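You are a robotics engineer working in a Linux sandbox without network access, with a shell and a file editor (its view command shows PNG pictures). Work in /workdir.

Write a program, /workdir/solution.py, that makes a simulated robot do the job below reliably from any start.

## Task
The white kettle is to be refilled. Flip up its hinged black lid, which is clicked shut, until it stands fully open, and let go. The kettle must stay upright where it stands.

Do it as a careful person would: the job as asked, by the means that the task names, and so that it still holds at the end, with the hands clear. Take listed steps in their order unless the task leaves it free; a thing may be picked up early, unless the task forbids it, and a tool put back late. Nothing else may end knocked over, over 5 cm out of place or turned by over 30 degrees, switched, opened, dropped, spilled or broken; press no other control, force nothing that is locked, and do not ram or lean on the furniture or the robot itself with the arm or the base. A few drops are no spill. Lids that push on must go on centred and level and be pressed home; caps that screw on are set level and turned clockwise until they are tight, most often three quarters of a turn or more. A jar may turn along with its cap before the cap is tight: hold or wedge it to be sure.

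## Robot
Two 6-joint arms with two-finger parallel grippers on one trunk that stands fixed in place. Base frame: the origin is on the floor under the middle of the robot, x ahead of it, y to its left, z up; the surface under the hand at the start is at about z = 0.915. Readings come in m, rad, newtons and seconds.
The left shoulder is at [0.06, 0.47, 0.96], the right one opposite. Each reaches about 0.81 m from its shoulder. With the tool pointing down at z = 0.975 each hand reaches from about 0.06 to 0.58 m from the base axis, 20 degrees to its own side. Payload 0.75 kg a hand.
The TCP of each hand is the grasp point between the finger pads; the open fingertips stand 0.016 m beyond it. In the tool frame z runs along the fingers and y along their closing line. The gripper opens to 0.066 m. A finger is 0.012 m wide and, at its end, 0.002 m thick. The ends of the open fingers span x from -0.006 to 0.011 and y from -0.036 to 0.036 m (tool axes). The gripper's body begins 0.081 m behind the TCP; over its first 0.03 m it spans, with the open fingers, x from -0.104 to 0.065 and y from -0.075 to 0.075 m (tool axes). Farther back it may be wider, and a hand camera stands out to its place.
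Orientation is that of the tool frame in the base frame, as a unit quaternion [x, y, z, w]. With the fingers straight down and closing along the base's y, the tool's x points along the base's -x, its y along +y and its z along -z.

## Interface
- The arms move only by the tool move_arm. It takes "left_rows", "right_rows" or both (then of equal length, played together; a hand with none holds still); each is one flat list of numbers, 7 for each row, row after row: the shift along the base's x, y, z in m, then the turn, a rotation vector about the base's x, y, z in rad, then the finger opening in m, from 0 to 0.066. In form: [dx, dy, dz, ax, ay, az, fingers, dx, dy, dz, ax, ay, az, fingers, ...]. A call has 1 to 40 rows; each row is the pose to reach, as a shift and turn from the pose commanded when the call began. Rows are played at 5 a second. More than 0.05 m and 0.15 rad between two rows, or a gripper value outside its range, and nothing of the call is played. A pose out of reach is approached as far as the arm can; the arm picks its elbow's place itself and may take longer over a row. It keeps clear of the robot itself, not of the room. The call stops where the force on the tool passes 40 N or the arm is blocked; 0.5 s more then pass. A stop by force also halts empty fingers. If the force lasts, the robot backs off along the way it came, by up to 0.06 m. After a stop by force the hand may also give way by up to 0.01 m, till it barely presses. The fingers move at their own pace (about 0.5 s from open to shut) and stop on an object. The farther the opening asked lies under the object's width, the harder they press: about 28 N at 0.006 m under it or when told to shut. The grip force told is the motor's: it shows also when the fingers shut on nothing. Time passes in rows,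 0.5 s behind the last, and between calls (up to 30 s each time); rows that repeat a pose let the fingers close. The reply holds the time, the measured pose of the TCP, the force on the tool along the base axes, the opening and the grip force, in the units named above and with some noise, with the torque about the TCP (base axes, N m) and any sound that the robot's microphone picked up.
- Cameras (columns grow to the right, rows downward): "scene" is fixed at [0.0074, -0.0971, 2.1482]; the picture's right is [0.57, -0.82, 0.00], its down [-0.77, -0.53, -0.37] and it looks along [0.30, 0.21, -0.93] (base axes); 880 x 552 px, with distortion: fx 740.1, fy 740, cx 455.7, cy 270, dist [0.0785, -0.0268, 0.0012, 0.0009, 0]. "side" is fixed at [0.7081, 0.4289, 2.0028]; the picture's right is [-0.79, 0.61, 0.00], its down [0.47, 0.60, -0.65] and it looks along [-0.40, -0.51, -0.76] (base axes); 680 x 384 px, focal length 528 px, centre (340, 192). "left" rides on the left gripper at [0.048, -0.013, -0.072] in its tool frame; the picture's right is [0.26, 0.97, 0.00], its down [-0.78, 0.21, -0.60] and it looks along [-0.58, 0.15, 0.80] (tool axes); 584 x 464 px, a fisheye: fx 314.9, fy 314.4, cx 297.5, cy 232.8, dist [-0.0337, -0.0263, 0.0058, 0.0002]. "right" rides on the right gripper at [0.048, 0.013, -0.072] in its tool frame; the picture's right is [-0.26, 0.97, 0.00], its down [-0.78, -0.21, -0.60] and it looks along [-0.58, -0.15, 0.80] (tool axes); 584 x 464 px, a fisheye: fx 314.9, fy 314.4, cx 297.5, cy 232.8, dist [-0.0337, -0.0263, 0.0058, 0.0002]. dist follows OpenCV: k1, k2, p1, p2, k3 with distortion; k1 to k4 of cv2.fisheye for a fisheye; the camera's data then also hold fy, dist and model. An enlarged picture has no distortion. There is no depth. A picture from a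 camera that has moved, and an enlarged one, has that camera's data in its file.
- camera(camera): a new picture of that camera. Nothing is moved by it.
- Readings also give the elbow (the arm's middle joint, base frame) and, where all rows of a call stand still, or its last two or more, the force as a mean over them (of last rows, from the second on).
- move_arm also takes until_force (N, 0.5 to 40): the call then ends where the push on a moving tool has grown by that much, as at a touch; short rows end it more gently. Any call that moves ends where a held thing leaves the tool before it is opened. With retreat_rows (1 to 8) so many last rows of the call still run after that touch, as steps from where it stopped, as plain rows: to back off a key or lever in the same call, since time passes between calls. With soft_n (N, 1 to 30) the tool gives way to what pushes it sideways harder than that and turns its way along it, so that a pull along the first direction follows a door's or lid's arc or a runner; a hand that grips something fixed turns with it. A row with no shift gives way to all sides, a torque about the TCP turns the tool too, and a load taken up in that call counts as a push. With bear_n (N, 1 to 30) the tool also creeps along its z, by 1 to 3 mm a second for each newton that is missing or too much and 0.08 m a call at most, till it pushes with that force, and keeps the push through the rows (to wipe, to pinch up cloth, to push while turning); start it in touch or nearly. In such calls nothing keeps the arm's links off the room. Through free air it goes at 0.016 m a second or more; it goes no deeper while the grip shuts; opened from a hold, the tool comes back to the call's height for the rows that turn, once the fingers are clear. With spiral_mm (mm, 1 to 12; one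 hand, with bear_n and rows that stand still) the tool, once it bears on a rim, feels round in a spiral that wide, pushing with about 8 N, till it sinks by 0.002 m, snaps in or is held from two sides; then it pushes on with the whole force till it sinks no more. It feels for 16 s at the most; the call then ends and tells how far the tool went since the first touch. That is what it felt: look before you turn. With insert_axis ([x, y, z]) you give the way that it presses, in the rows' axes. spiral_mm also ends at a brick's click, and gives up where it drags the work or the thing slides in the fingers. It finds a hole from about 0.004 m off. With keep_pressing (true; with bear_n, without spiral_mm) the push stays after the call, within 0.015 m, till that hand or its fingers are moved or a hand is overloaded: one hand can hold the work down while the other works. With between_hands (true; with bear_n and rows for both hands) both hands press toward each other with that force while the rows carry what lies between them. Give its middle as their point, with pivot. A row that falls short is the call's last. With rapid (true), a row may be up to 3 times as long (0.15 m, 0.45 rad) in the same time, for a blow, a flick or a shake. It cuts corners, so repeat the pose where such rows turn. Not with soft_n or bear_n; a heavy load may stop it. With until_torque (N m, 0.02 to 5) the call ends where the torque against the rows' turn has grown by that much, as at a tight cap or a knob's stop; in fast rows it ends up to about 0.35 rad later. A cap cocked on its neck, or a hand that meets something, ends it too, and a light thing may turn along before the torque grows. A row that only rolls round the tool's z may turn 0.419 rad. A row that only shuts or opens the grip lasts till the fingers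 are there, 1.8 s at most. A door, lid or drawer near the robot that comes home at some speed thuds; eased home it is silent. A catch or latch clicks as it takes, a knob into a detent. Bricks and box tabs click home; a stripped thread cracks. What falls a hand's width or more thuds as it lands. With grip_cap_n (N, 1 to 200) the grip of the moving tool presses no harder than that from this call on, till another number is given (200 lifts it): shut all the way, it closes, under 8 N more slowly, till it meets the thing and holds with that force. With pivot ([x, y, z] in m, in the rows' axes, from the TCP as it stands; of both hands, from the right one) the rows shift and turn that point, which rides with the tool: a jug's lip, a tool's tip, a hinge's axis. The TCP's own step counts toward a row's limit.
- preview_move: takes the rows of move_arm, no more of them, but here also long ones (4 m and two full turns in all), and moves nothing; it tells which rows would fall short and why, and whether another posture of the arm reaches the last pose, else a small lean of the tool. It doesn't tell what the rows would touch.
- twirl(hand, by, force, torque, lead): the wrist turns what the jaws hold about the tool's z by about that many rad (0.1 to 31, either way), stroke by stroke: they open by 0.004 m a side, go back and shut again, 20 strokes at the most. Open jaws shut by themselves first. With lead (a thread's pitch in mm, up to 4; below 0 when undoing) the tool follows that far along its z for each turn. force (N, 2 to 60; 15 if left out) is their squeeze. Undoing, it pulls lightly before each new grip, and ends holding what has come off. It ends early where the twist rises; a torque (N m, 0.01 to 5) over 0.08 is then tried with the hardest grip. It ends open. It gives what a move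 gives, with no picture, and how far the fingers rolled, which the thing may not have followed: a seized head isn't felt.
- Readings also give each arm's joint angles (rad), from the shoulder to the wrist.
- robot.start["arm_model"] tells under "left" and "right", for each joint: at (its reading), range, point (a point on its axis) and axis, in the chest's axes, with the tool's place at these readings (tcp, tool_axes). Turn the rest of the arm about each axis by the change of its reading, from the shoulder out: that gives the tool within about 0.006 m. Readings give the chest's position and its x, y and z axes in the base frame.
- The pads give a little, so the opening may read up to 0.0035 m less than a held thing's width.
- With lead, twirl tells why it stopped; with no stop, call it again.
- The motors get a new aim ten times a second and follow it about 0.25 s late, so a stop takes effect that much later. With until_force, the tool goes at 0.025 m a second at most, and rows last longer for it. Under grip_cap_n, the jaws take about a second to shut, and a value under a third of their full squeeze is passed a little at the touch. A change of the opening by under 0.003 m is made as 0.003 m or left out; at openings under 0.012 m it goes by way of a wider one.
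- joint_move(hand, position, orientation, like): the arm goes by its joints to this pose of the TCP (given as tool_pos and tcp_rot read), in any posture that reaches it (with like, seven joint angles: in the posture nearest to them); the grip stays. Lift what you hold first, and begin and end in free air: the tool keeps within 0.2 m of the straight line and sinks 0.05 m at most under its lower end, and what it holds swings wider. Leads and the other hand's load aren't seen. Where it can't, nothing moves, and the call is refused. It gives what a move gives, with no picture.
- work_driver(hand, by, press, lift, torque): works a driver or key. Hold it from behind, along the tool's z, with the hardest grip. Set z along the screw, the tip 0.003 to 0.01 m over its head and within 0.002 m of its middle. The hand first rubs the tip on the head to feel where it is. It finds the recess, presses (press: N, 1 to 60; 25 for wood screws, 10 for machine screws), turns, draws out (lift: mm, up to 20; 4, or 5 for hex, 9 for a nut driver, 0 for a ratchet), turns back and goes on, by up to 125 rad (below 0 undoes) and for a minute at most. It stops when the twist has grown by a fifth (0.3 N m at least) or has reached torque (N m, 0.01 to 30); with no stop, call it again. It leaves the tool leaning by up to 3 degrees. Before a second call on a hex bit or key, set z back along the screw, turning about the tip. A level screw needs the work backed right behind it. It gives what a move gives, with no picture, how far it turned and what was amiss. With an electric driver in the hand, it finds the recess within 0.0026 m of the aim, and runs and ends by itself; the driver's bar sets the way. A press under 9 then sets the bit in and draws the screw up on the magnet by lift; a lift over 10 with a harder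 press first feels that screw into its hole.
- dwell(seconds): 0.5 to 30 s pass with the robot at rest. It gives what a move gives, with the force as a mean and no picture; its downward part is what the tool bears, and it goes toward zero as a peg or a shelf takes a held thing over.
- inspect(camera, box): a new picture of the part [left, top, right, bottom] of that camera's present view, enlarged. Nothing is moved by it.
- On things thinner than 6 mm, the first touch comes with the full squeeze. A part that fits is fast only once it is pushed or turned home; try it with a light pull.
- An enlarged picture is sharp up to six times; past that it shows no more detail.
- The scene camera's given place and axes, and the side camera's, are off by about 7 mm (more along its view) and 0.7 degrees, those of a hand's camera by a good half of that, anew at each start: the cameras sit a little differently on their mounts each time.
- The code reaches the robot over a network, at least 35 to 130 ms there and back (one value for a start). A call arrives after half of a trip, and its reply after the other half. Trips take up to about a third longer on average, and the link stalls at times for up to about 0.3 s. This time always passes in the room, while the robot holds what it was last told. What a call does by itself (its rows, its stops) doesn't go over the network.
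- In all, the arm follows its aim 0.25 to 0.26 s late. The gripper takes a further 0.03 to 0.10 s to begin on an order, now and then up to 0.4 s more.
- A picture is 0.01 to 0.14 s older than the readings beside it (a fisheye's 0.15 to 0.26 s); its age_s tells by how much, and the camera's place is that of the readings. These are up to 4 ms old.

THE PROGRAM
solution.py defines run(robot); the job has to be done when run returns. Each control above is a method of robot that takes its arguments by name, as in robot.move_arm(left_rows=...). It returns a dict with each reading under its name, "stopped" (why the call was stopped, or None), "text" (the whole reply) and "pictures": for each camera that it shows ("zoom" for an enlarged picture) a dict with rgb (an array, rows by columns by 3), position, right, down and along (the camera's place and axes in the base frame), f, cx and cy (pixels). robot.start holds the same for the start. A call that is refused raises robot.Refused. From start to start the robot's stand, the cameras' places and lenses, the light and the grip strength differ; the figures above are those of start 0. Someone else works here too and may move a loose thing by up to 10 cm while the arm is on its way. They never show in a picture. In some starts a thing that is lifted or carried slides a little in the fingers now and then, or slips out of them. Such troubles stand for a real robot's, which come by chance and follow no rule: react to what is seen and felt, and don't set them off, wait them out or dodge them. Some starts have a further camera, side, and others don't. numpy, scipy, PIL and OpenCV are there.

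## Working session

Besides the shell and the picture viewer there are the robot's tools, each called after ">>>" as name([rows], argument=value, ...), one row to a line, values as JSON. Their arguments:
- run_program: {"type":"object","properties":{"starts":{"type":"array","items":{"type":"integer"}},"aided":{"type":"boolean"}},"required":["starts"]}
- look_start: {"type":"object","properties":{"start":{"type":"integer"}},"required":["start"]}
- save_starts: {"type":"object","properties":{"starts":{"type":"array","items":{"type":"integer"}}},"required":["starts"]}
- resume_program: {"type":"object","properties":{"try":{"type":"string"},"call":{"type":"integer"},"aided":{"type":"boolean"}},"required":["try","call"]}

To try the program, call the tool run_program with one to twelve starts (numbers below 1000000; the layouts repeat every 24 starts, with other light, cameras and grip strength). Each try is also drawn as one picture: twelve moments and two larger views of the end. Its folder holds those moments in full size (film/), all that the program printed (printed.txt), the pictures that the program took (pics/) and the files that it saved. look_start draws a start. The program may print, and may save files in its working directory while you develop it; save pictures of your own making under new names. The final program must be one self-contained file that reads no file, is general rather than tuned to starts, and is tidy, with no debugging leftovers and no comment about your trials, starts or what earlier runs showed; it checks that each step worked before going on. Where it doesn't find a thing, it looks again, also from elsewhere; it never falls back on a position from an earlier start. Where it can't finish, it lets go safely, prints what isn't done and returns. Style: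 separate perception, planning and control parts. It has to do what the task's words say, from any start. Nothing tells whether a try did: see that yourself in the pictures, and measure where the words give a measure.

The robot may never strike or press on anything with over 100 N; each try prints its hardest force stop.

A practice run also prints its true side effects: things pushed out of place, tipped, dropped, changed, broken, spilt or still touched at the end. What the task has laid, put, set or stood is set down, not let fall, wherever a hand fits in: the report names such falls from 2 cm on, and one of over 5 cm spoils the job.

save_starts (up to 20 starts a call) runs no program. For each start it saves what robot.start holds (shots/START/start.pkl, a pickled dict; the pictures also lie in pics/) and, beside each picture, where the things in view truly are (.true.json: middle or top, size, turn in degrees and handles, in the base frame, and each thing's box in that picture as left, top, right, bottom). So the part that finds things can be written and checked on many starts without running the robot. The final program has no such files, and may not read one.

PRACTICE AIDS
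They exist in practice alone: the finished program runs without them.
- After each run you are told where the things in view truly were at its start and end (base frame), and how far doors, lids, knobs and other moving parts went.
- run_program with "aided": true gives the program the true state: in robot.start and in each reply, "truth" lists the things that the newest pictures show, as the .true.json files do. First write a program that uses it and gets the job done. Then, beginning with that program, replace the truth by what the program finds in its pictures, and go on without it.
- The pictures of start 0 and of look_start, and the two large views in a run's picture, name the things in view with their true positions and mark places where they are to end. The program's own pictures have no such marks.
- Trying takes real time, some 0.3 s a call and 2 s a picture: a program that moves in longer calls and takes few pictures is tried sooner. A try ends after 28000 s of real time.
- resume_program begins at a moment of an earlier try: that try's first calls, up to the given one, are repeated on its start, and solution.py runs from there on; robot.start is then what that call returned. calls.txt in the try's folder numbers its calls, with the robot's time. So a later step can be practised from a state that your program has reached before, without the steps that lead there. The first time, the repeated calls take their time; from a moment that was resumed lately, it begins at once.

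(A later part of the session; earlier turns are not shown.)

View /workdir/dev/sheet_scene.png

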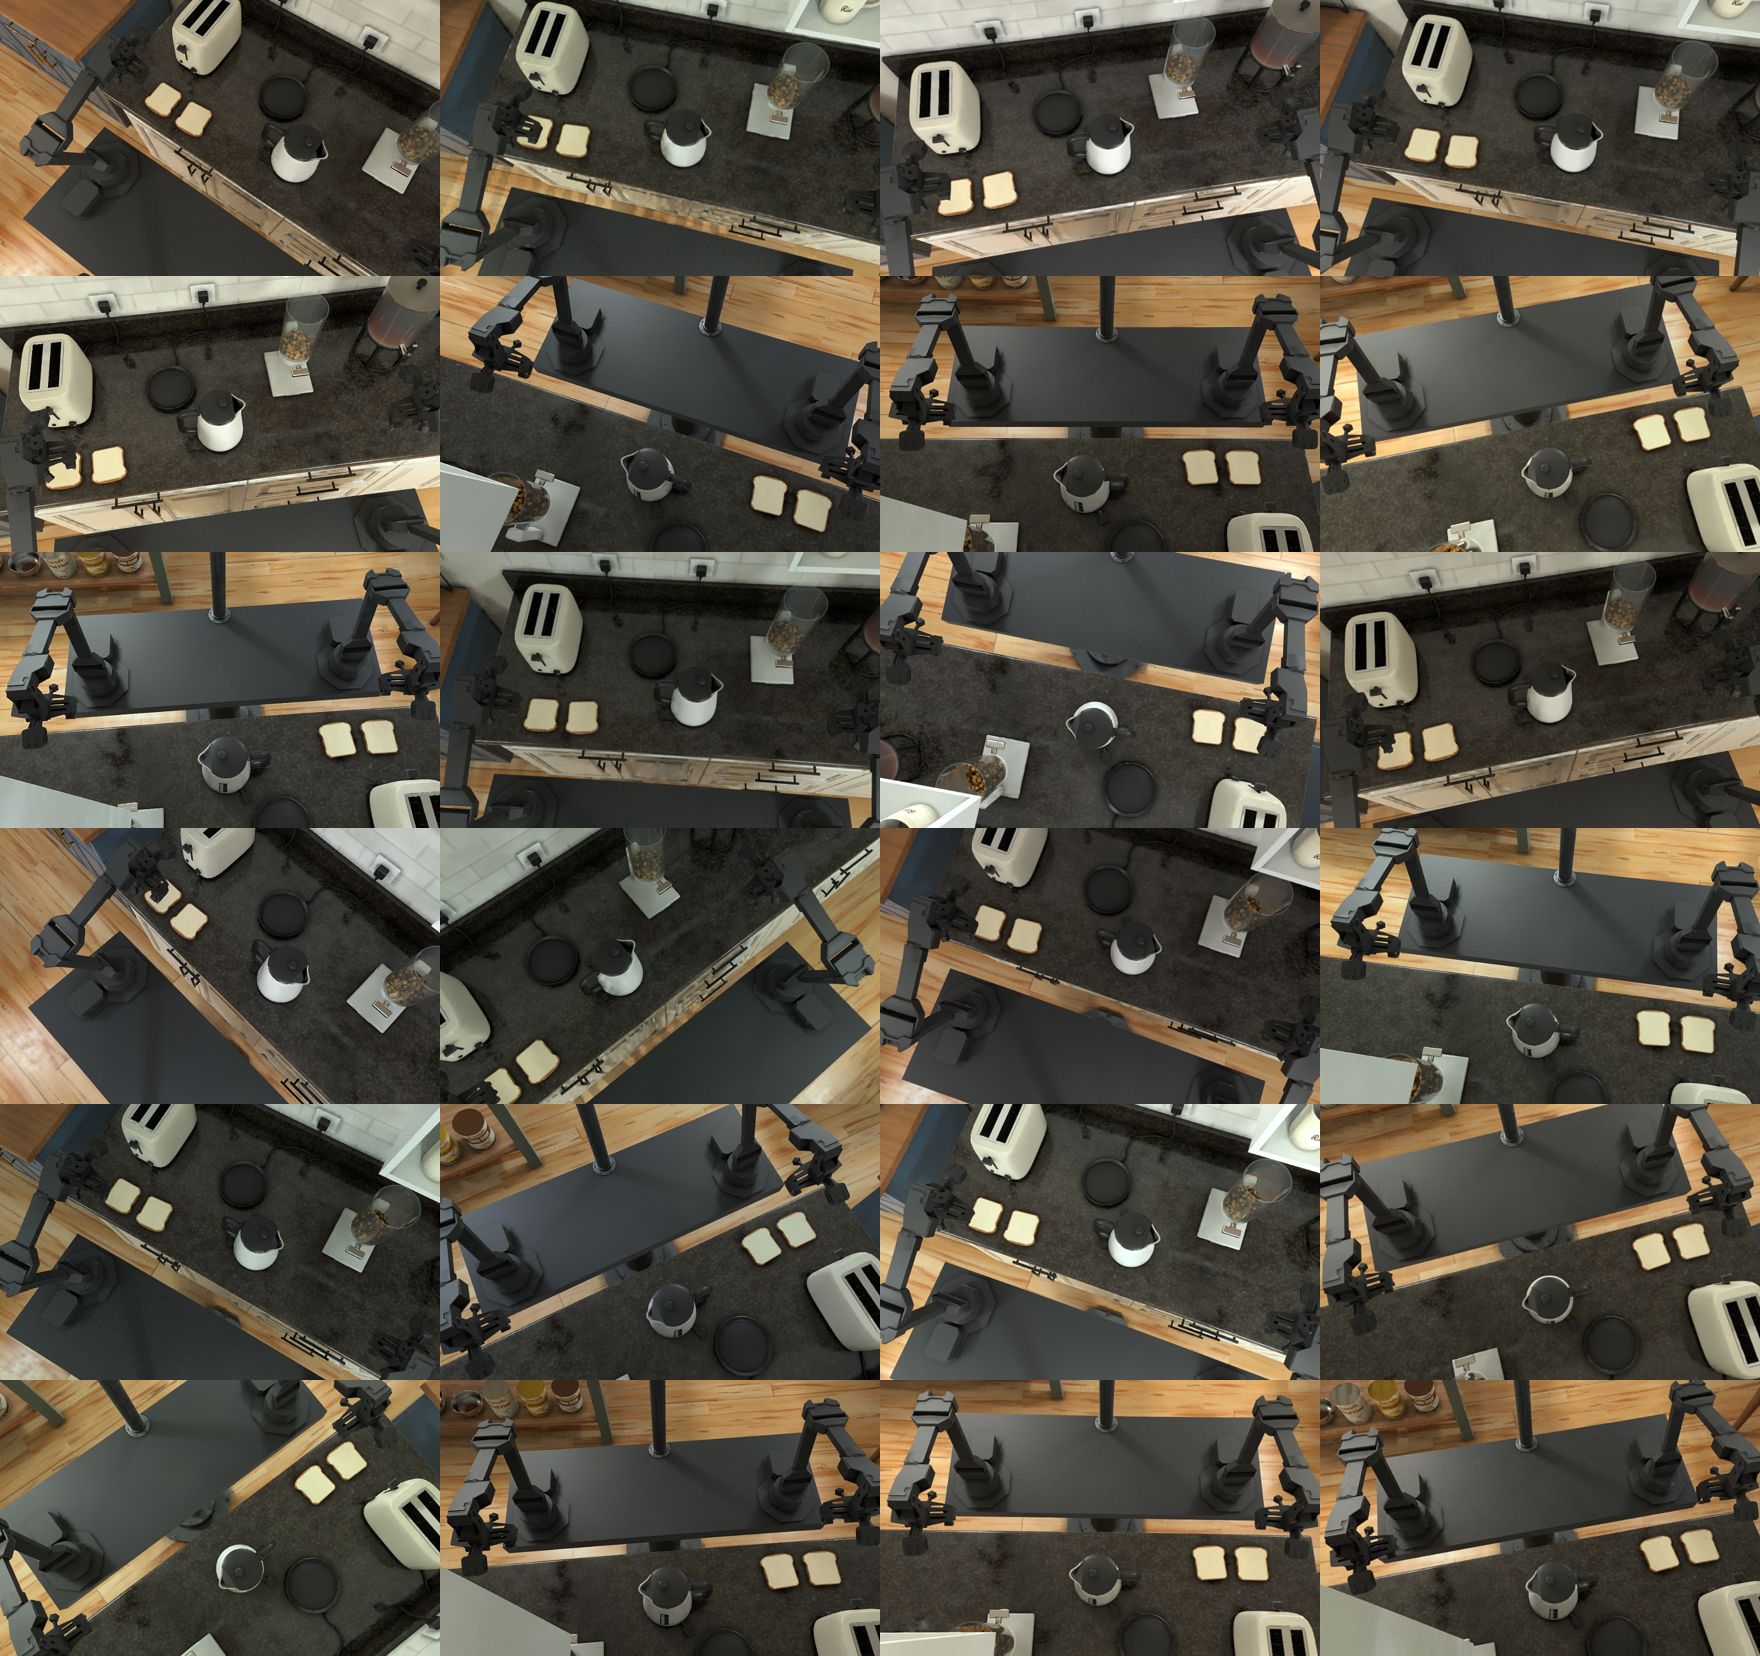

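View /workdir/dev/sheet_crop.png

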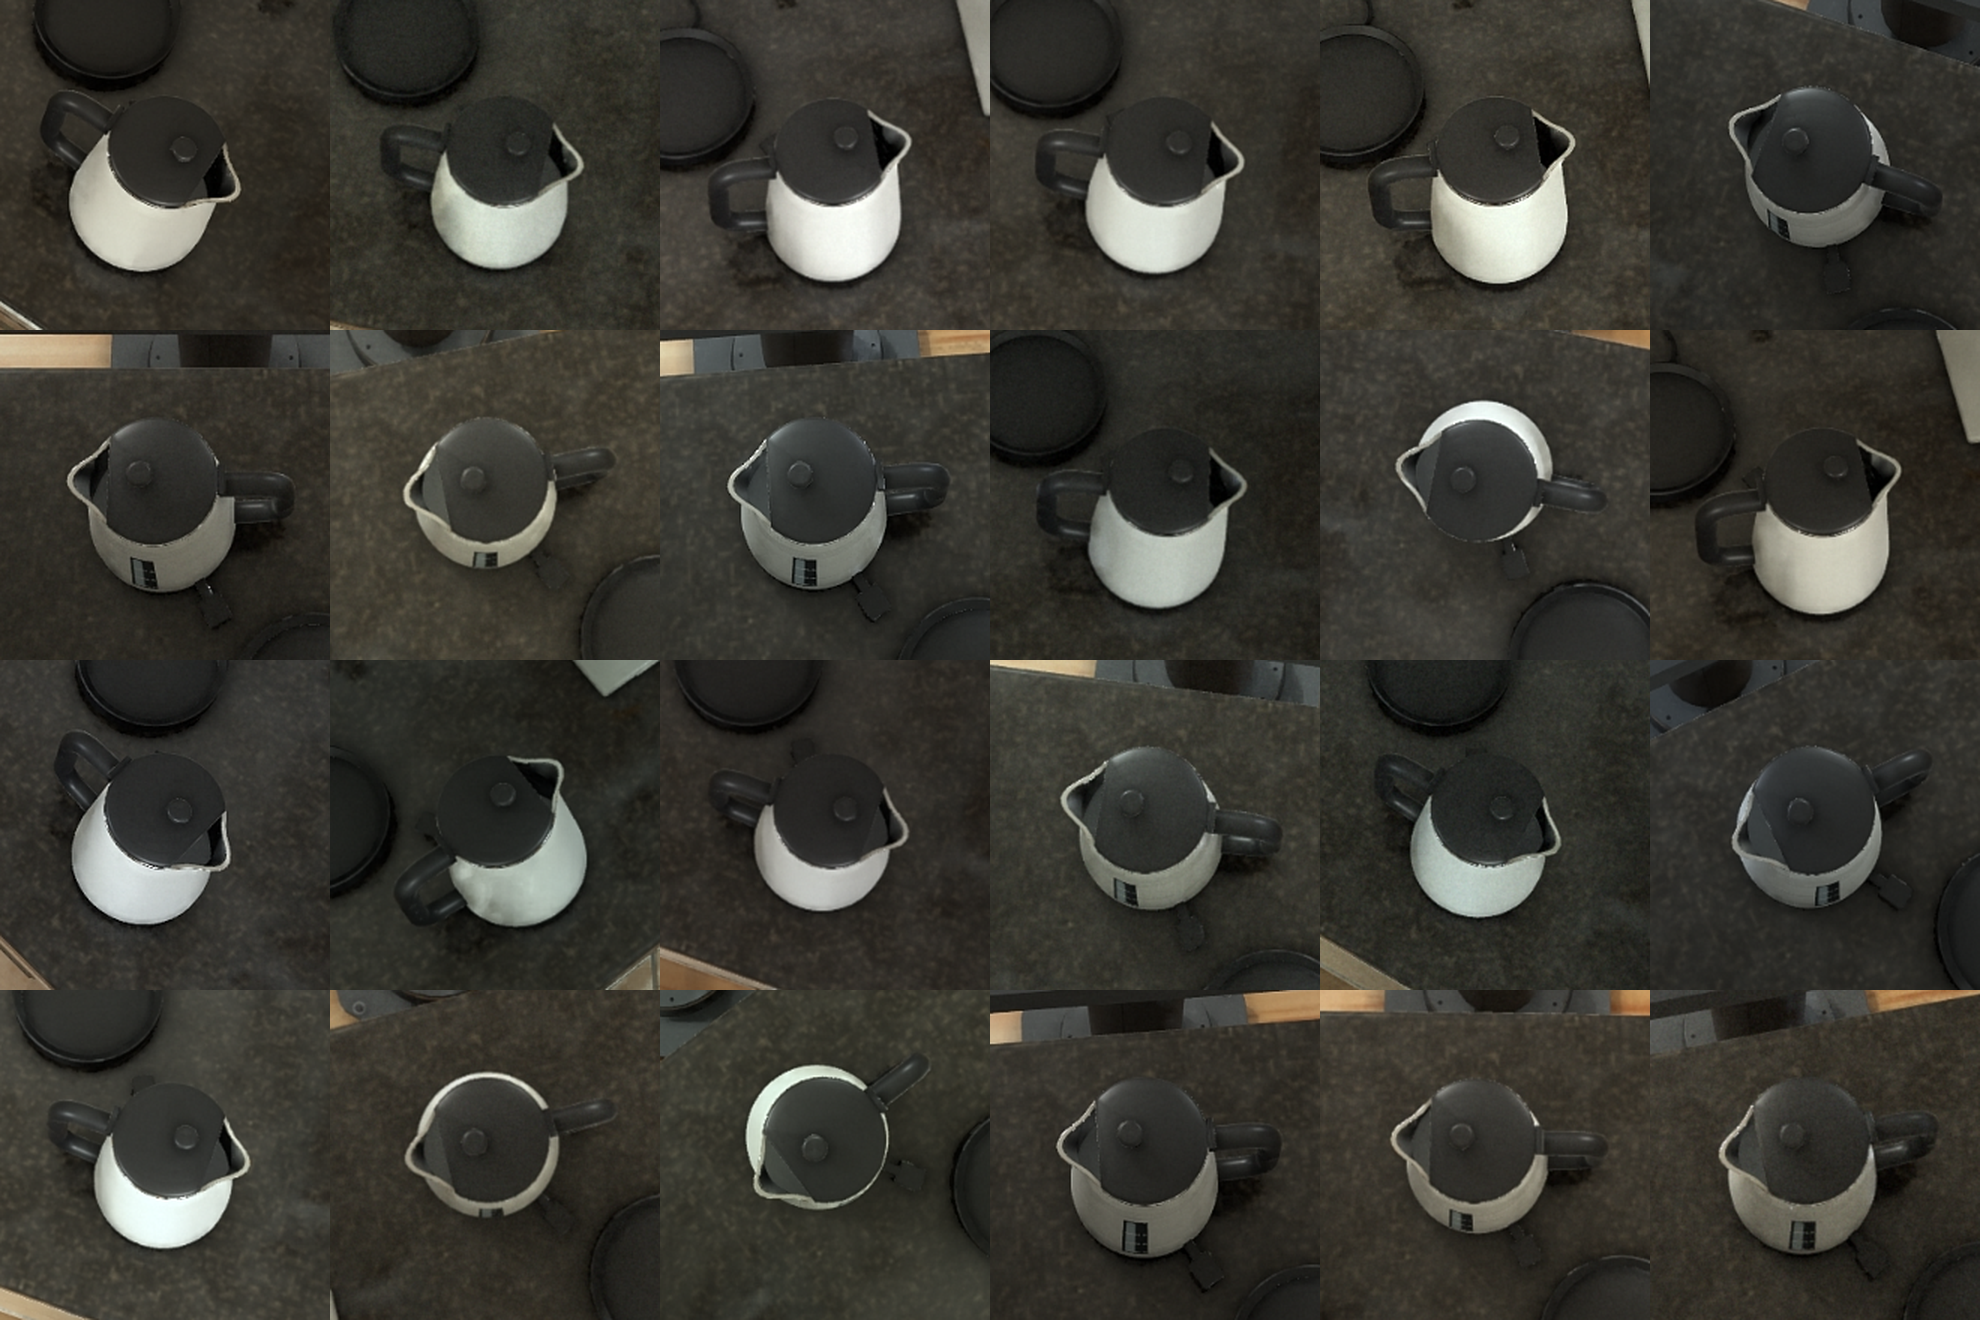

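```bash
cd /workdir; cat > dev/common.py <<'E'
import numpy as np, pickle, cv2
from scipy.spatial.transform import Rotation as Rot

def unit(v):
    v=np.asarray(v,float); return v/np.linalg.norm(v)

def frame(z, xhint):
    z=unit(z); x=np.asarray(xhint,float); x=unit(x-z*(x@z)); return np.column_stack([x,np.cross(z,x),z])

def aim(az, pitch, roll=0.0):
    """tool z at azimuth az, pitched down by pitch; camera on top"""
    az,pitch,roll=np.radians([az,pitch,roll])
    z=np.array([np.cos(az)*np.cos(pitch),np.sin(az)*np.cos(pitch),-np.sin(pitch)])
    y=np.array([-np.sin(az),np.cos(az),0])
    R=np.column_stack([np.cross(y,z),y,z])
    return R@Rot.from_rotvec([0,0,roll]).as_matrix()

class Kin:
    def __init__(s,start,hand):
        m=start['arm_model'][hand]
        s.at=np.array(m['at']); s.rng=np.array(m['range']); s.pt=np.array(m['point'])+start['chest position']; s.ax=np.array(m['axis'])
        s.tcp=np.array(m['tcp'])+start['chest position']; s.R=Rot.from_matrix(np.array(m['tool_axes']).T).as_matrix()
        s.idx=[0,1,3,4,5,6]
    def fk(s,q,jac=False):
        R=np.eye(3);t=np.zeros(3);J=[]
        for i in s.idx:
            a=unit(s.ax[i]);Ri=Rot.from_rotvec(a*(q[i]-s.at[i])).as_matrix()
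            J.append((R@a,R@s.pt[i]+t))
            t=R@(s.pt[i]-Ri@s.pt[i])+t;R=R@Ri
        p=R@s.tcp+t
        if jac: return p,R@s.R,np.array([np.r_[np.cross(a,p-o),a] for a,o in J]).T
        return p,R@s.R
    def ik(s,p,R,q0):
        q=np.array(q0,float)
        for _ in range(100):
            pp,RR,J=s.fk(q,True)
            e=np.r_[p-pp,0.2*Rot.from_matrix(R@RR.T).as_rotvec()];J[3:]*=0.2
            if np.linalg.norm(e)<1e-5:break
            d=np.linalg.solve(J.T@J+1e-4*np.eye(6),J.T@e);d*=min(1,0.3/np.abs(d).max())
            q[s.idx]+=d;q=np.clip(q,s.rng[:,0],s.rng[:,1])
        return q,np.linalg.norm(e)

def project(pic,P):
    P=np.atleast_2d(P)-pic['position']
    c=np.stack([P@pic['right'],P@pic['down'],P@pic['along']],1)
    m=pic.get('model');d=pic.get('dist')
    if m=='fisheye':
        r=np.hypot(c[:,0],c[:,1])+1e-12;th=np.arctan2(r,c[:,2]);t2=th*th
        td=th*(1+t2*(d[0]+t2*(d[1]+t2*(d[2]+t2*d[3]))));x,y=c[:,0]/r*td,c[:,1]/r*td
    else:
        x,y=c[:,0]/c[:,2],c[:,1]/c[:,2]
        if d is not None:
            r2=x*x+y*y;k=1+r2*(d[0]+r2*(d[1]+r2*d[4]))
            x,y=x*k+2*d[2]*x*y+d[3]*(r2+2*x*x),y*k+d[2]*(r2+2*y*y)+2*d[3]*x*y
    return np.stack([pic['f']*x+pic['cx'],pic.get('fy',pic['f'])*y+pic['cy']],1)

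class Hand:
    def __init__(s,robot,name):
        s.robot=robot;s.n=name;r=robot.start
        s.p=np.array(r[name+'_tool_pos']);s.R=Rot.from_quat(r[name+'_tcp_rot']).as_matrix();s.g=0.066;s.last=r
    def meas(s,r=None):
        r=r or s.last
        return np.array(r[s.n+'_tool_pos']),Rot.from_quat(r[s.n+'_tcp_rot']).as_matrix()
    def go(s,p=None,R=None,g=None,step=0.03,turn=0.12,hold=0,**kw):
        p=s.p if p is None else np.array(p,float);R=s.R if R is None else R;g=s.g if g is None else g
        d=p-s.p;w=Rot.from_matrix(R@s.R.T).as_rotvec()
        n=max(1,int(np.ceil(max(np.linalg.norm(d)/step,np.linalg.norm(w)/turn))))
        rows=[]
        for k in list(range(1,n+1))+[n]*hold: rows+=list(d*k/n)+list(w*k/n)+[g]
        s.last=s.robot.move_arm(**{s.n+'_rows':[float(x) for x in rows]},**kw)
        s.p,s.R,s.g=p,R,g
        return s.last
E
cat > dev/x1.py <<'E'
def run(robot):
    L=Hand(robot,'left');Rr=Hand(robot,'right')
    lid=[t for t in robot.start['truth'] if t['name']=='kettle lid'][0] if isinstance(robot.start['truth'],list) else [t for t in robot.start['truth']['things'] if t['name']=='kettle lid'][0]
    print(robot.start['truth'])
    k=np.array(lid['handles'][0]);log=[]
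    for cam in ('scene','side'):
        u=project(robot.start['pictures'][cam],k-[0,-0.03,0.06])[0]
        r=robot.inspect(camera=cam,box=[int(u[0]-80),int(u[1]-70),int(u[0]+80),int(u[1]+70)]);log.append(r);print(r['text'])
    r=L.go([0.3,0.35,1.25],aim(0,80));print(r['text'],list(r['pictures']))
    r=L.go(k+[-0.1,0.13,0.08],aim(-50,35));print(r['text']);log.append(r)
    r=robot.camera(camera='left');log.append(r)
    r=Rr.go([0.25,-0.35,1.22],aim(0,80));print(r['text'])
    r=Rr.go(k+[-0.12,-0.13,0.03],aim(45,25));print(r['text']);log.append(r)
    r=robot.camera(camera='right');log.append(r)
    r=robot.camera(camera='scene');log.append(r)
    r=robot.camera(camera='side');log.append(r)
    pickle.dump(log,open('log.pkl','wb'))
E
cat dev/common.py dev/x1.py > solution.py; python3 - <<'E'
import sys; sys.path.insert(0,'/workdir/dev')
from common import *
s=pickle.load(open('/workdir/shots/0/start.pkl','rb'))
print(aim(0,90)); print(aim(0,0))
K=Kin(s,'left');print(K.fk(K.at))
for az,p in [(-50,35),(-50,20),(-90,30),(0,20)]:
    print(az,p,K.ik(np.array([.44,-.083,1.137]),aim(az,p),K.at))
E
```

```text
[[-1.000000e+00  0.000000e+00  6.123234e-17]
 [ 0.000000e+00  1.000000e+00  0.000000e+00]
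 [-6.123234e-17  0.000000e+00 -1.000000e+00]]
[[ 0.  0.  1.]
 [ 0.  1.  0.]
 [-1.  0.  0.]]
(array([0.3007, 0.4699, 1.1581]), array([[-0.99997534, -0.00239466, -0.00660175],
       [-0.00240522,  0.99999584,  0.00159204],
       [ 0.00659791,  0.00160788, -0.99997694]]))
-50 35 (array([ 0.99986514,  0.59970033,  0.        ,  0.70951157, -0.13503015,
        0.88165072,  0.15865682]), np.float64(8.211784594651172e-07))
-50 20 (array([ 1.0062188 ,  0.45117519,  0.        ,  1.1150652 , -0.34601847,
        0.37786367,  0.36853305]), np.float64(9.852105191219985e-06))
-90 30 (array([ 0.78562916,  0.8321142 ,  0.        ,  0.33102184,  0.71663895,
        1.19877704, -0.77155903]), np.float64(4.648855905784408e-06))
0 20 (array([ 1.23508487,  0.90973856,  0.        ,  0.33491   , -1.11359724,
        1.35326432,  1.13707801]), np.float64(0.025428959445781375))
```

```bash
cd /workdir; cat > dev/x1.py <<'E'
def run(robot):
    L=Hand(robot,'left');Rr=Hand(robot,'right')
    T=robot.start['truth'];T=T if isinstance(T,list) else T['things']
    lid=[t for t in T if t['name']=='kettle lid'][0]
    print(robot.start['truth'])
    k=np.array(lid['handles'][0]);log=[]
    for cam in ('scene','side'):
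        u=project(robot.start['pictures'][cam],k-[0,-0.03,0.06])[0]
        r=robot.inspect(camera=cam,box=[int(u[0]-80),int(u[1]-70),int(u[0]+80),int(u[1]+70)]);log.append(r);print(r['text'])
    r=L.go([0.3,0.35,1.25],aim(0,80));print(r['text'],list(r['pictures']))
    r=L.go(k+[-0.08,0.12,0.05],aim(-50,50));print(r['text']);log.append(r)
    r=robot.camera(camera='left');log.append(r)
    r=Rr.go([0.25,-0.35,1.22],aim(0,80));print(r['text'])
    r=Rr.go(k+[-0.10,-0.11,0.0],aim(45,55));print(r['text']);log.append(r)
    r=robot.camera(camera='right');log.append(r)
    r=robot.inspect(camera='right',box=[150,100,450,400]);log.append(r)
    r=robot.camera(camera='scene');log.append(r)
    r=robot.camera(camera='side');log.append(r)
    pickle.dump(log,open('log.pkl','wb'))
E
cat dev/common.py dev/x1.py > solution.py
```

```text
(no output)
```

>>> run_program(starts=[2], aided=true)

```text
start 2: the program ran to its end; ended at 10 s after 11 calls; force stops 0; side effects: none; picture: runs/003_start2/film.png
truly, at the start (base frame, m): kettle lid middle [0.439, -0.017, 1.114], turned to -0.0 degrees (shut 0.0, open 82.0); slice of bread middle [0.371, 0.5, 0.922]; slice of bread middle [0.371, 0.36, 0.922]; toaster browning dial middle [0.521, 0.47, 0.953], turned to 100.0 degrees (shut 0.0, open 250.0); dispenser tap middle [0.555, -0.65, 1.114], turned to 0.0 degrees (shut 0.0, open 50.0); toaster cancel button middle [0.525, 0.53, 0.953], slid to -0.0 (shut 0.0, open 0.002); cereal dispenser knob middle [0.551, -0.3, 1.067], turned to -0.0 degrees (shut 0.0, open 360.0); toaster lever middle [0.631, 0.5, 1.041], slid to -0.0 (shut 0.0, open 0.076); toaster middle [0.662, 0.5, 1.01], turned -90.0 degrees; cereal dispenser middle [0.64, -0.3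, 1.1], turned -90.0 degrees; iced tea dispenser middle [0.658, -0.65, 1.079], turned -90.0 degrees; dispenser lid middle [0.68, -0.65, 1.258], turned 90.0 degrees
truly, at the end (base frame, m): kettle lid middle [0.439, -0.017, 1.114], turned to -0.0 degrees (shut 0.0, open 82.0); kettle middle [0.44, 0.011, 1.013], turned 90.0 degrees; cereal dispenser knob middle [0.551, -0.3, 1.067], turned to -0.0 degrees (shut 0.0, open 360.0); kettle switch middle [0.537, 0.035, 0.937], turned to -0.0 degrees (shut 0.0, open 14.0); cereal dispenser middle [0.64, -0.3, 1.1], turned -90.0 degrees; slice of bread middle [0.371, 0.36, 0.922]; kettle base middle [0.63, 0.138, 0.926], turned -90.0 degrees
truly, parts that move: kettle lid turns from 0 (shut) to 82 (open) degrees: -0 at the start, -0 to -0 on the way, -0 at the end; toaster browning dial turns from 0 (shut) to 250 (open) degrees: 100 at the start, 100 to 100 on the way, 100 at the end; dispenser tap turns from 0 (shut) to 50 (open) degrees: 0 at the start, 0 to 0 on the way, 0 at the end; toaster cancel button slides from 0 (shut) to 2 (open) mm: -0 at the start, -0 to -0 on the way, -0 at the end; cereal dispenser knob turns from 0 (shut) to 360 (open) degrees: -0 at the start, -0 to -0 on the way, -0 at the end; toaster lever slides from 0 (shut) to 76 (open) mm: -0 at the start, -0 to -0 on the way, -0 at the end; kettle switch turns from 0 (shut) to 14 (open) degrees: -0 at the start, -0 to -0 on the way, -0 at the end
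, -0.4698, 1.263]
left joints allow a turn about the tool's z of: [3.491, -2.443]
chest position: [-0.0, -0.0, 0.9601]
chest axes: [[1.0, 0.0, 0.0], [0.0, 1.0, 0.0], [0.0, 0.0, 1.0]] []
t: 4.7
left_tool_pos: [0.3606, 0.0927, 1.1842]
left_tcp_rot: [0.393, 0.855, -0.14, 0.308]
left_force: [-6.5, 8.8, -4.9]
left_moment: [0.31, 0.09, 0.08]
left_grip_width: 0.066
left_grasp_force: 0.0
left_joint angles: [0.913, 0.023, 0.0, 1.281, -0.04, 1.15, 0.056]
left_elbow: [0.1002, 0.418, 1.259]
right_tool_pos: [0.3003, -0.4699, 1.1583]
right_tcp_rot: [0.0, 1.0, 0.002, -0.003]
right_force: [-0.7, 0.7, -1.3]
right_moment: [0.01, -0.25, -0.01]
right_grip_width: 0.066
right_grasp_force: 0.1
right_joint angles: [-0.002, -0.337, 0.0, 1.583, 0.003, 1.902, -0.002]
right_elbow: [0.0171, -0.4698, 1.263]
left joints allow a turn about the tool's z of: [2.967, -2.967]
chest position: [-0.0, -0.0, 0.9601]
chest axes: [[1.0, 0.0, 0.0], [0.0, 1.0, 0.0], [0.0, 0.0, 1.0]]
t: 6.7
left_tool_pos: [0.3613, 0.091, 1.184]
left_tcp_rot: [0.392, 0.855, -0.141, 0.31]
left_force: [-5.7, 8.4, -5.7]
left_moment: [0.35, 0.09, 0.04]
left_grip_width: 0.066
left_grasp_force: 0.1
left_joint angles: [0.915, 0.024, 0.0, 1.279, -0.04, 1.145, 0.054]
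left_elbow: [0.1011, 0.4168, 1.258]
right_tool_pos: [0.2461, -0.3506, 1.2195]
right_tcp_rot: [-0.002, 0.996, -0.002, 0.087]
right_force: [-4.1, -5.4, -10.4]
right_moment: [0.0, 0.09, 0.08]
right_grip_width: 0.066
right_grasp_force: 0.1
right_joint angles: [0.67, -0.401, 0.0, 1.422, -0.122, 1.984, 0.609]
right_elbow: [0.011, -0.5091, 1.2589]
right joints allow a turn about the tool's z of: [2.443, -3.665]
chest position: [-0.0, -0.0, 0.9601]
chest axes: [[1.0, 0.0, 0.0], [0.0, 1.0, 0.0], [0.0, 0.0, 1.0]]
t: 9.1
left_tool_pos: [0.3613, 0.0906, 1.1843]
left_tcp_rot: [0.393, 0.854, -0.141, 0.31]
left_force: [-4.4, 7.1, -5.0]
left_moment: [0.27, 0.12, 0.06]
left_grip_width: 0.066
left_grasp_force: 0.0
left_joint angles: [0.915, 0.026, 0.0, 1.278, -0.038, 1.145, 0.054]
left_elbow: [0.1011, 0.4168, 1.258]
right_tool_pos: [0.3399, -0.1454, 1.1376]
right_tcp_rot: [-0.361, 0.883, 0.114, 0.278]
right_force: [-0.2, -2.3, 4.5]
right_moment: [-0.31, 0.16, -0.03]
right_grip_width: 0.066
right_grasp_force: 0.0
right_joint angles: [0.888, -0.141, 0.0, 1.592, -0.072, 1.086, 0.126]
right_elbow: [0.071, -0.4572, 1.2649]
right joints allow a turn about the tool's z of: [2.793, -3.142]
chest position: [-0.0, -0.0, 0.9601]
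chest axes: [[1.0, 0.0, 0.0], [0.0, 1.0, 0.0], [0.0, 0.0, 1.0]]
```

```bash
cd /workdir/runs/003_start2; ls -R . | head -80; cat calls.txt; head -c 2500 printed.txt; python3 - <<'E'
import pickle
l=pickle.load(open('log.pkl','rb'))
for r in l:
    print(list(r.keys())[:40], {c:{a:(b if a!='rgb' else b.shape) for a,b in p.items()} for c,p in r['pictures'].items()})
    print([t for t in r.get('truth',[]) if 'kettle' in t['name']])
E
```

```text
.:
calls.txt
film
film.png
log.pkl
pics
printed.txt
solution.py

./film:
00_0s.png
01_0s.png
02_7s.png
03_7s.png
04_7s.png
05_7s.png
06_9s.png
07_9s.png
08_9s.png
09_9s.png
10_10s.png
11_10s.png

./pics:
000_left.json
000_left.png
000_right.json
000_right.png
000_scene.json
000_scene.png
000_side.json
000_side.png
001_zoom.json
001_zoom.png
002_zoom.json
002_zoom.png
005_left.json
005_left.png
009_right.json
009_right.png
010_zoom.json
010_zoom.png
011_scene.json
011_scene.png
012_side.json
012_side.png
1 0.1 s inspect
2 0.3 s inspect
3 2.1 s move_arm
4 4.7 s move_arm
5 4.8 s camera
6 6.7 s move_arm
7 9.1 s move_arm
8 9.2 s camera
9 9.3 s inspect
10 9.5 s camera
11 9.6 s camera
[{'name': 'kettle lid', 'centre': [0.439, -0.017, 1.114], 'handles': [[0.44, -0.033, 1.137]], 'moves': 'turns', 'axis': [-1.0, 0.0, 0.0], 'pivot': [0.44, 0.042, 1.114], 'now': -0.0, 'shut_open': [0.0, 82.0]}, {'name': 'slice of bread', 'centre': [0.371, 0.5, 0.922], 'corners': [[0.325, 0.551, 0.925], [0.322, 0.453, 0.922], [0.424, 0.457, 0.926], [0.422, 0.546, 0.925]], 'top_z': 0.928}, {'name': 'slice of bread', 'centre': [0.371, 0.36, 0.922], 'corners': [[0.321, 0.407, 0.925], [0.326, 0.309, 0.922], [0.428, 0.322, 0.926], [0.418, 0.41, 0.925]], 'top_z': 0.928}, {'name': 'toaster browning dial', 'centre': [0.521, 0.47, 0.953], 'handles': [[0.521, 0.47, 0.953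]], 'moves': 'turns', 'axis': [1.0, 0.0, 0.0], 'pivot': [0.527, 0.47, 0.953], 'now': 100.0, 'shut_open': [0.0, 250.0]}, {'name': 'dispenser tap', 'centre': [0.555, -0.65, 1.114], 'handles': [[0.555, -0.65, 1.125]], 'moves': 'turns', 'axis': [0.0, -1.0, 0.0], 'pivot': [0.555, -0.65, 1.09], 'now': 0.0, 'shut_open': [0.0, 50.0]}, {'name': 'toaster cancel button', 'centre': [0.525, 0.53, 0.953], 'handles': [[0.523, 0.53, 0.953]], 'moves': 'slides', 'axis': [1.0, 0.0, 0.0], 'now': -0.0, 'shut_open': [0.0, 0.002]}, {'name': 'cereal dispenser knob', 'centre': [0.551, -0.3, 1.067], 'handles': [[0.548, -0.3, 1.067]], 'moves': 'turns', 'axis': [1.0, 0.0, 0.0], 'pivot': [0.576, -0.3, 1.067], 'now': -0.0, 'shut_open': [0.0, 360.0]}, {'name': 'toaster lever', 'centre': [0.631, 0.5, 1.041], 'handles': [[0.512, 0.5, 1.078]], 'moves': 'slides', 'axis': [0.0, 0.0, -1.0], 'now': -0.0, 'shut_open': [0.0, 0.076]}, {'name': 'toaster', 'centre': [0.662, 0.5, 1.01], 'size': [0.17, 0.27, 0.19], 'yaw': -90.0, 'tilt': 0, 'foot_top_z': [0.915, 1.105]}, {'name': 'cereal dispenser', 'centre': [0.64, -0.3, 1.1], 'size': [0.15, 0.19, 0.37], 'yaw': -90.0, 'tilt': 0, 'foot_top_z': [0.915, 1.285]}, {'name': 'iced tea dispenser', 'centre': [0.658, -0.65, 1.079], 'size': [0.179, 0.223, 0.331], 'yaw': -90.0, 'tilt': 0, 'foot_top_z': [0.914, 1.245]}, {'name': 'dispenser lid', 'centre': [0.68, -0.65, 1.258], 'size': [0.174, 0.174, 0.037], 'yaw': 90.0, 'tilt': 0, 'foot_top_z': [1.239, 1.276]}]
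3.92 times; it has an f, cx and cy of its own
2.74 times; it has an f, cx and cy of its own
t: 2.1
left_tool_pos: [0.2979, 0.3513, 1.2503]
left_tcp_rot: [-0.001, 0.996, 0.001, 0.089]
left_force: [-8.0, 6.1, -15.0]
left_moment: [-0.17, -0.12, -0.13]
left_grip_width: 0.066
left_grasp_force: 0.1
left_joint angles: [0.532, -0.209, 0.0, 1.134, -0.103, 2.063,['stopped', 'text', '3.92 times; it has an f, cx and cy of its own', 'truth', 'pictures'] {'zoom': {'position': array([-0.0293,  0.0617,  2.1387]), 'right': array([-0.1557, -0.9878,  0.    ]), 'down': array([-0.8997,  0.1419, -0.4128]), 'along': array([ 0.4078, -0.0643, -0.9108]), 'f': 2901.0, 'cx': 466.2, 'cy': 258.5, 'age_s': 0.055, 'rgb': (548, 880, 3)}}
[{'name': 'kettle lid', 'centre': [0.439, -0.017, 1.114], 'handles': [[0.44, -0.033, 1.137]], 'moves': 'turns', 'axis': [-1.0, 0.0, 0.0], 'pivot': [0.44, 0.042, 1.114], 'now': -0.0, 'shut_open': [0.0, 82.0]}]
['stopped', 'text', '2.74 times; it has an f, cx and cy of its own', 'truth', 'pictures'] {'zoom': {'position': array([-0.1496,  0.7107,  2.232 ]), 'right': array([-0.7766, -0.63  ,  0.    ]), 'down': array([-0.5072,  0.6252, -0.5932]), 'along': array([ 0.3737, -0.4607, -0.8051]), 'f': 1446.9, 'cx': 348.2, 'cy': 252.3, 'age_s': 0.079, 'rgb': (384, 680, 3)}}
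[{'name': 'kettle lid', 'centre': [0.439, -0.017, 1.114], 'handles': [[0.44, -0.033, 1.137]], 'moves': 'turns', 'axis': [-1.0, 0.0, 0.0], 'pivot': [0.44, 0.042, 1.114], 'now': -0.0, 'shut_open': [0.0, 82.0]}]
['stopped', 'text', 't', 'left_tool_pos', 'left_tcp_rot', 'left_force', 'left_moment', 'left_grip_width', 'left_grasp_force', 'left_joint angles', 'left_elbow', 'right_tool_pos', 'right_tcp_rot', 'right_force', 'right_moment', 'right_grip_width', 'right_grasp_force', 'right_joint angles', 'right_elbow', "left joints allow a turn about the tool's z of", 'chest position', 'chest axes', 'truth', 'pictures'] {}
[{'name': 'kettle lid', 'centre': [0.439, -0.017, 1.114], 'handles': [[0.44, -0.033, 1.137]], 'moves': 'turns', 'axis': [-1.0, 0.0, 0.0], 'pivot': [0.44, 0.042, 1.114], 'now': -0.0, 'shut_open': [0.0, 82.0]}, {'name': 'kettle', 'centre': [0.44, 0.011, 1.013], 'size': [0.219, 0.156, 0.196], 'yaw': 90.0, 'tilt': 0, 'foot_top_z': [0.915, 1.111], 'handles': [[0.44, 0.105, 1.028]]}, {'name': 'kettle switch', 'centre': [0.537, 0.035, 0.937], 'handles': [[0.541, 0.038, 0.941]], 'moves': 'turns', 'axis': [-0.5, 0.87, 0.0], 'pivot': [0.503, 0.016, 0.937], 'now': -0.0, 'shut_open': [0.0, 14.0]}, {'name': 'kettle base', 'centre': [0.63, 0.138, 0.926], 'size': [0.179, 0.179, 0.023], 'yaw': -90.0, 'tilt': 0, 'foot_top_z': [0.915, 0.938]}]
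['stopped', 'text', 'taken', 'truth', 'pictures'] {'left': {'position': array([0.2963, 0.1462, 1.2091]), 'right': array([ 0.605 ,  0.7795, -0.1622]), 'down': array([ 0.2948, -0.0302,  0.9551]), 'along': array([ 0.7396, -0.6256, -0.248 ]), 'f': 314.9, 'cx': 297.5, 'cy': 232.8, 'fy': 314.4, 'dist': array([-0.0337, -0.0263,  0.0058,  0.0002]), 'model': 'fisheye', 'age_s': 0.188, 'rgb': (464, 584, 3)}}
[{'name': 'kettle lid', 'centre': [0.439, -0.017, 1.114], 'handles': [[0.44, -0.033, 1.137]], 'moves': 'turns', 'axis': [-1.0, 0.0, 0.0], 'pivot': [0.44, 0.042, 1.114], 'now': -0.0, 'shut_open': [0.0, 82.0]}, {'name': 'kettle', 'centre': [0.44, 0.011, 1.013], 'size': [0.219, 0.156, 0.196], 'yaw': 90.0, 'tilt': 0, 'foot_top_z': [0.915, 1.111], 'handles': [[0.44, 0.105, 1.028]]}, {'name': 'kettle switch', 'centre': [0.537, 0.035, 0.937], 'handles': [[0.541, 0.038, 0.941]], 'moves': 'turns', 'axis': [-0.5, 0.87, 0.0], 'pivot': [0.503, 0.016, 0.937], 'now': -0.0, 'shut_open': [0.0, 14.0]}, {'name': 'kettle base', 'centre': [0.63, 0.138, 0.926], 'size': [0.179, 0.179, 0.023], 'yaw': -90.0, 'tilt': 0, 'foot_top_z': [0.915, 0.938]}]
['stopped', 'text', 't', 'left_tool_pos', 'left_tcp_rot', 'left_force', 'left_moment', 'left_grip_width', 'left_grasp_force', 'left_joint angles', 'left_elbow', 'right_tool_pos', 'right_tcp_rot', 'right_force', 'right_moment', 'right_grip_width', 'right_grasp_force', 'right_joint angles', 'right_elbow', "right joints allow a turn about the tool's z of", 'chest position', 'chest axes', 'truth', 'pictures'] {}
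[{'name': 'kettle lid', 'centre': [0.439, -0.017, 1.114], 'handles': [[0.44, -0.033, 1.137]], 'moves': 'turns', 'axis': [-1.0, 0.0, 0.0], 'pivot': [0.44, 0.042, 1.114], 'now': -0.0, 'shut_open': [0.0, 82.0]}, {'name': 'kettle', 'centre': [0.44, 0.011, 1.013], 'size': [0.219, 0.156, 0.196], 'yaw': 90.0, 'tilt': 0, 'foot_top_z': [0.915, 1.111], 'handles': [[0.44, 0.105, 1.028]]}, {'name': 'kettle switch', 'centre': [0.537, 0.035, 0.937], 'handles': [[0.541, 0.038, 0.941]], 'moves': 'turns', 'axis': [-0.5, 0.87, 0.0], 'pivot': [0.503, 0.016, 0.937], 'now': -0.0, 'shut_open': [0.0, 14.0]}, {'name': 'kettle base', 'centre': [0.63, 0.138, 0.926], 'size': [0.179, 0.179, 0.023], 'yaw': -90.0, 'tilt': 0, 'foot_top_z': [0.915, 0.938]}]
['stopped', 'text', 'taken', 'truth', 'pictures'] {'right': {'position': array([ 0.2736, -0.1931,  1.1693]), 'right': array([-0.5278,  0.8362,  0.1486]), 'down': array([0.3533, 0.0571, 0.9338]), 'along': array([ 0.7724,  0.5454, -0.3255]), 'f': 314.9, 'cx': 297.5, 'cy': 232.8, 'fy': 314.4, 'dist': array([-0.0337, -0.0263,  0.0058,  0.0002]), 'model': 'fisheye', 'age_s': 0.195, 'rgb': (464, 584, 3)}}
[{'name': 'kettle lid', 'centre': [0.439, -0.017, 1.114], 'handles': [[0.44, -0.033, 1.137]], 'moves': 'turns', 'axis': [-1.0, 0.0, 0.0], 'pivot': [0.44, 0.042, 1.114], 'now': -0.0, 'shut_open': [0.0, 82.0]}, {'name': 'kettle', 'centre': [0.44, 0.011, 1.013], 'size': [0.219, 0.156, 0.196], 'yaw': 90.0, 'tilt': 0, 'foot_top_z': [0.915, 1.111], 'handles': [[0.44, 0.105, 1.028]]}, {'name': 'kettle switch', 'centre': [0.537, 0.035, 0.937], 'handles': [[0.541, 0.038, 0.941]], 'moves': 'turns', 'axis': [-0.5, 0.87, 0.0], 'pivot': [0.503, 0.016, 0.937], 'now': -0.0, 'shut_open': [0.0, 14.0]}, {'name': 'kettle base', 'centre': [0.63, 0.138, 0.926], 'size': [0.179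, 0.179, 0.023], 'yaw': -90.0, 'tilt': 0, 'foot_top_z': [0.915, 0.938]}]
['stopped', 'text', '1.55 times; it has an f, cx and cy of its own', 'truth', 'pictures'] {'zoom': {'position': array([ 0.2737, -0.193 ,  1.1693]), 'right': array([-0.528 ,  0.8361,  0.1488]), 'down': array([0.3529, 0.0566, 0.934 ]), 'along': array([ 0.7724,  0.5457, -0.3249]), 'f': 487.0, 'cx': 285.7, 'cy': 251.1, 'age_s': 0.191, 'rgb': (584, 584, 3)}}
[{'name': 'kettle lid', 'centre': [0.439, -0.017, 1.114], 'handles': [[0.44, -0.033, 1.137]], 'moves': 'turns', 'axis': [-1.0, 0.0, 0.0], 'pivot': [0.44, 0.042, 1.114], 'now': -0.0, 'shut_open': [0.0, 82.0]}, {'name': 'kettle', 'centre': [0.44, 0.011, 1.013], 'size': [0.219, 0.156, 0.196], 'yaw': 90.0, 'tilt': 0, 'foot_top_z': [0.915, 1.111], 'handles': [[0.44, 0.105, 1.028]]}, {'name': 'kettle switch', 'centre': [0.537, 0.035, 0.937], 'handles': [[0.541, 0.038, 0.941]], 'moves': 'turns', 'axis': [-0.5, 0.87, 0.0], 'pivot': [0.503, 0.016, 0.937], 'now': -0.0, 'shut_open': [0.0, 14.0]}, {'name': 'kettle base', 'centre': [0.63, 0.138, 0.926], 'size': [0.179, 0.179, 0.023], 'yaw': -90.0, 'tilt': 0, 'foot_top_z': [0.915, 0.938]}]
['stopped', 'text', 'taken', 'truth', 'pictures'] {'scene': {'position': array([-0.0293,  0.0617,  2.1387]), 'right': array([-0.1557, -0.9878,  0.    ]), 'down': array([-0.8997,  0.1419, -0.4128]), 'along': array([ 0.4078, -0.0643, -0.9108]), 'f': 740.1, 'cx': 455.7, 'cy': 270.0, 'fy': 740.0, 'dist': array([ 0.0785, -0.0268,  0.0012,  0.0009,  0.    ]), 'model': 'radial', 'age_s': 0.063, 'rgb': (552, 880, 3)}}
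[{'name': 'kettle lid', 'centre': [0.439, -0.017, 1.114], 'handles': [[0.44, -0.033, 1.137]], 'moves': 'turns', 'axis': [-1.0, 0.0, 0.0], 'pivot': [0.44, 0.042, 1.114], 'now': -0.0, 'shut_open': [0.0, 82.0]}, {'name': 'kettle', 'centre': [0.44, 0.011, 1.013], 'size': [0.219, 0.156, 0.196], 'yaw': 90.0, 'tilt': 0, 'foot_top_z': [0.915, 1.111], 'handles': [[0.44, 0.105, 1.028]]}, {'name': 'kettle switch', 'centre': [0.537, 0.035, 0.937], 'handles': [[0.541, 0.038, 0.941]], 'moves': 'turns', 'axis': [-0.5, 0.87, 0.0], 'pivot': [0.503, 0.016, 0.937], 'now': -0.0, 'shut_open': [0.0, 14.0]}, {'name': 'kettle base', 'centre': [0.63, 0.138, 0.926], 'size': [0.179, 0.179, 0.023], 'yaw': -90.0, 'tilt': 0, 'foot_top_z': [0.915, 0.938]}]
['stopped', 'text', 'taken', 'truth', 'pictures'] {'side': {'position': array([-0.1496,  0.7107,  2.232 ]), 'right': array([-0.7766, -0.63  ,  0.    ]), 'down': array([-0.5072,  0.6252, -0.5932]), 'along': array([ 0.3737, -0.4607, -0.8051]), 'f': 527.5, 'cx': 340.0, 'cy': 192.0, 'age_s': 0.086, 'rgb': (384, 680, 3)}}
[{'name': 'kettle lid', 'centre': [0.439, -0.017, 1.114], 'handles': [[0.44, -0.033, 1.137]], 'moves': 'turns', 'axis': [-1.0, 0.0, 0.0], 'pivot': [0.44, 0.042, 1.114], 'now': -0.0, 'shut_open': [0.0, 82.0]}, {'name': 'kettle', 'centre': [0.44, 0.011, 1.013], 'size': [0.219, 0.156, 0.196], 'yaw': 90.0, 'tilt': 0, 'foot_top_z': [0.915, 1.111], 'handles': [[0.44, 0.105, 1.028]]}, {'name': 'kettle switch', 'centre': [0.537, 0.035, 0.937], 'handles': [[0.541, 0.038, 0.941]], 'moves': 'turns', 'axis': [-0.5, 0.87, 0.0], 'pivot': [0.503, 0.016, 0.937], 'now': -0.0, 'shut_open': [0.0, 14.0]}, {'name': 'kettle base', 'centre': [0.63, 0.138, 0.926], 'size': [0.179, 0.179, 0.023], 'yaw': -90.0, 'tilt': 0, 'foot_top_z': [0.915, 0.938]}]
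```

View /workdir/runs/003_start2/film.png

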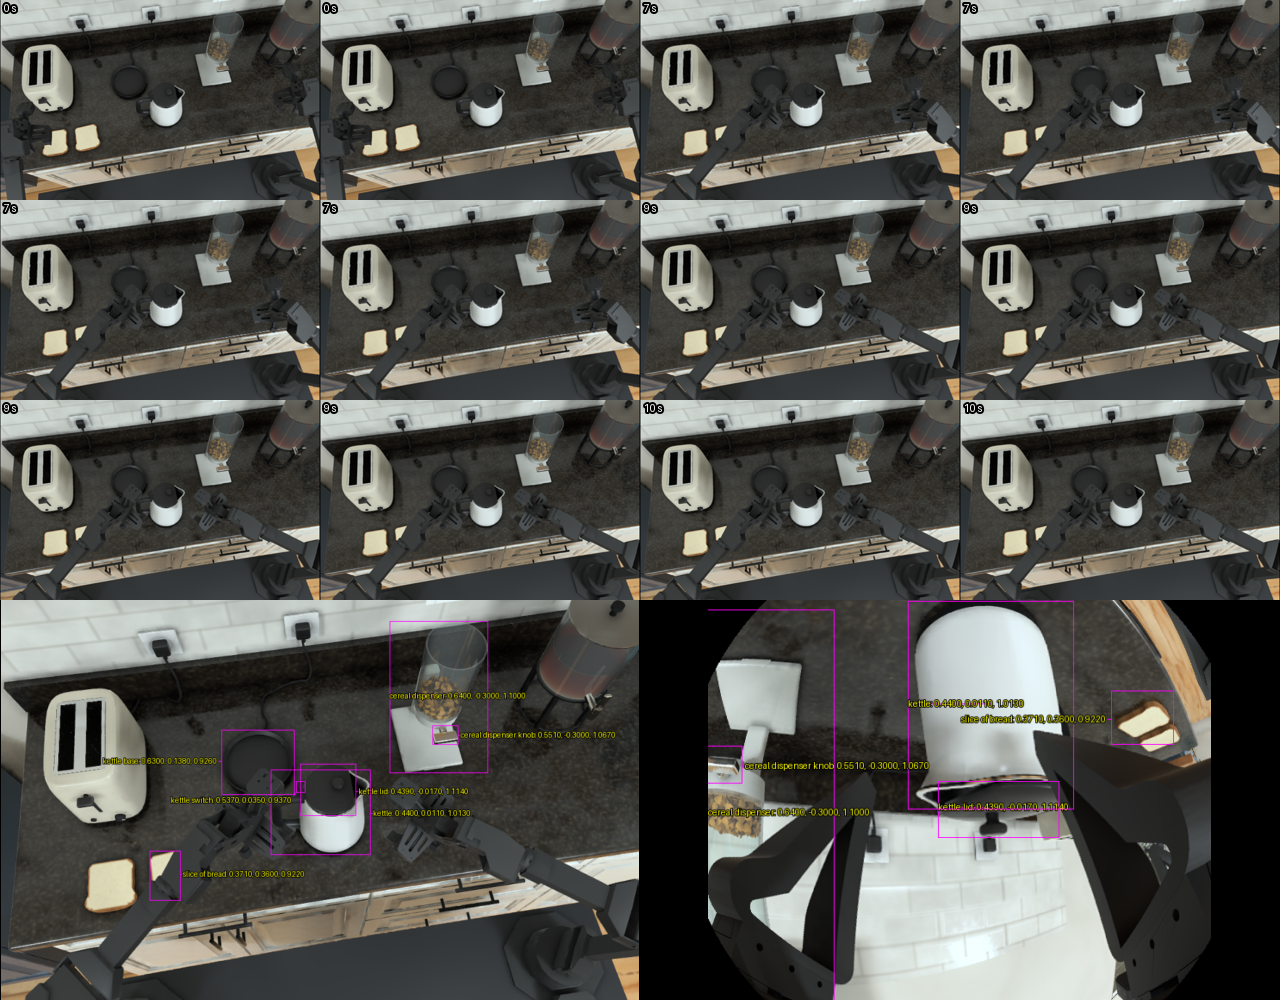

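```bash
cd /workdir/runs/003_start2; python3 - <<'E'
from PIL import Image
a=Image.open('pics/001_zoom.png');b=Image.open('pics/005_left.png').rotate(180).resize((1168,928),Image.LANCZOS);c=Image.open('pics/010_zoom.png').rotate(180).resize((876,876),Image.LANCZOS);d=Image.open('pics/002_zoom.png')
S=Image.new('RGB',(2044,1476));S.paste(a,(0,0));S.paste(d,(900,0));S.paste(b,(0,548));S.paste(c,(1168,548));S=S.point(lambda v:255*(v/255)**0.65);S.save('/workdir/dev/v.png')
E
```

```text
(no output)
```

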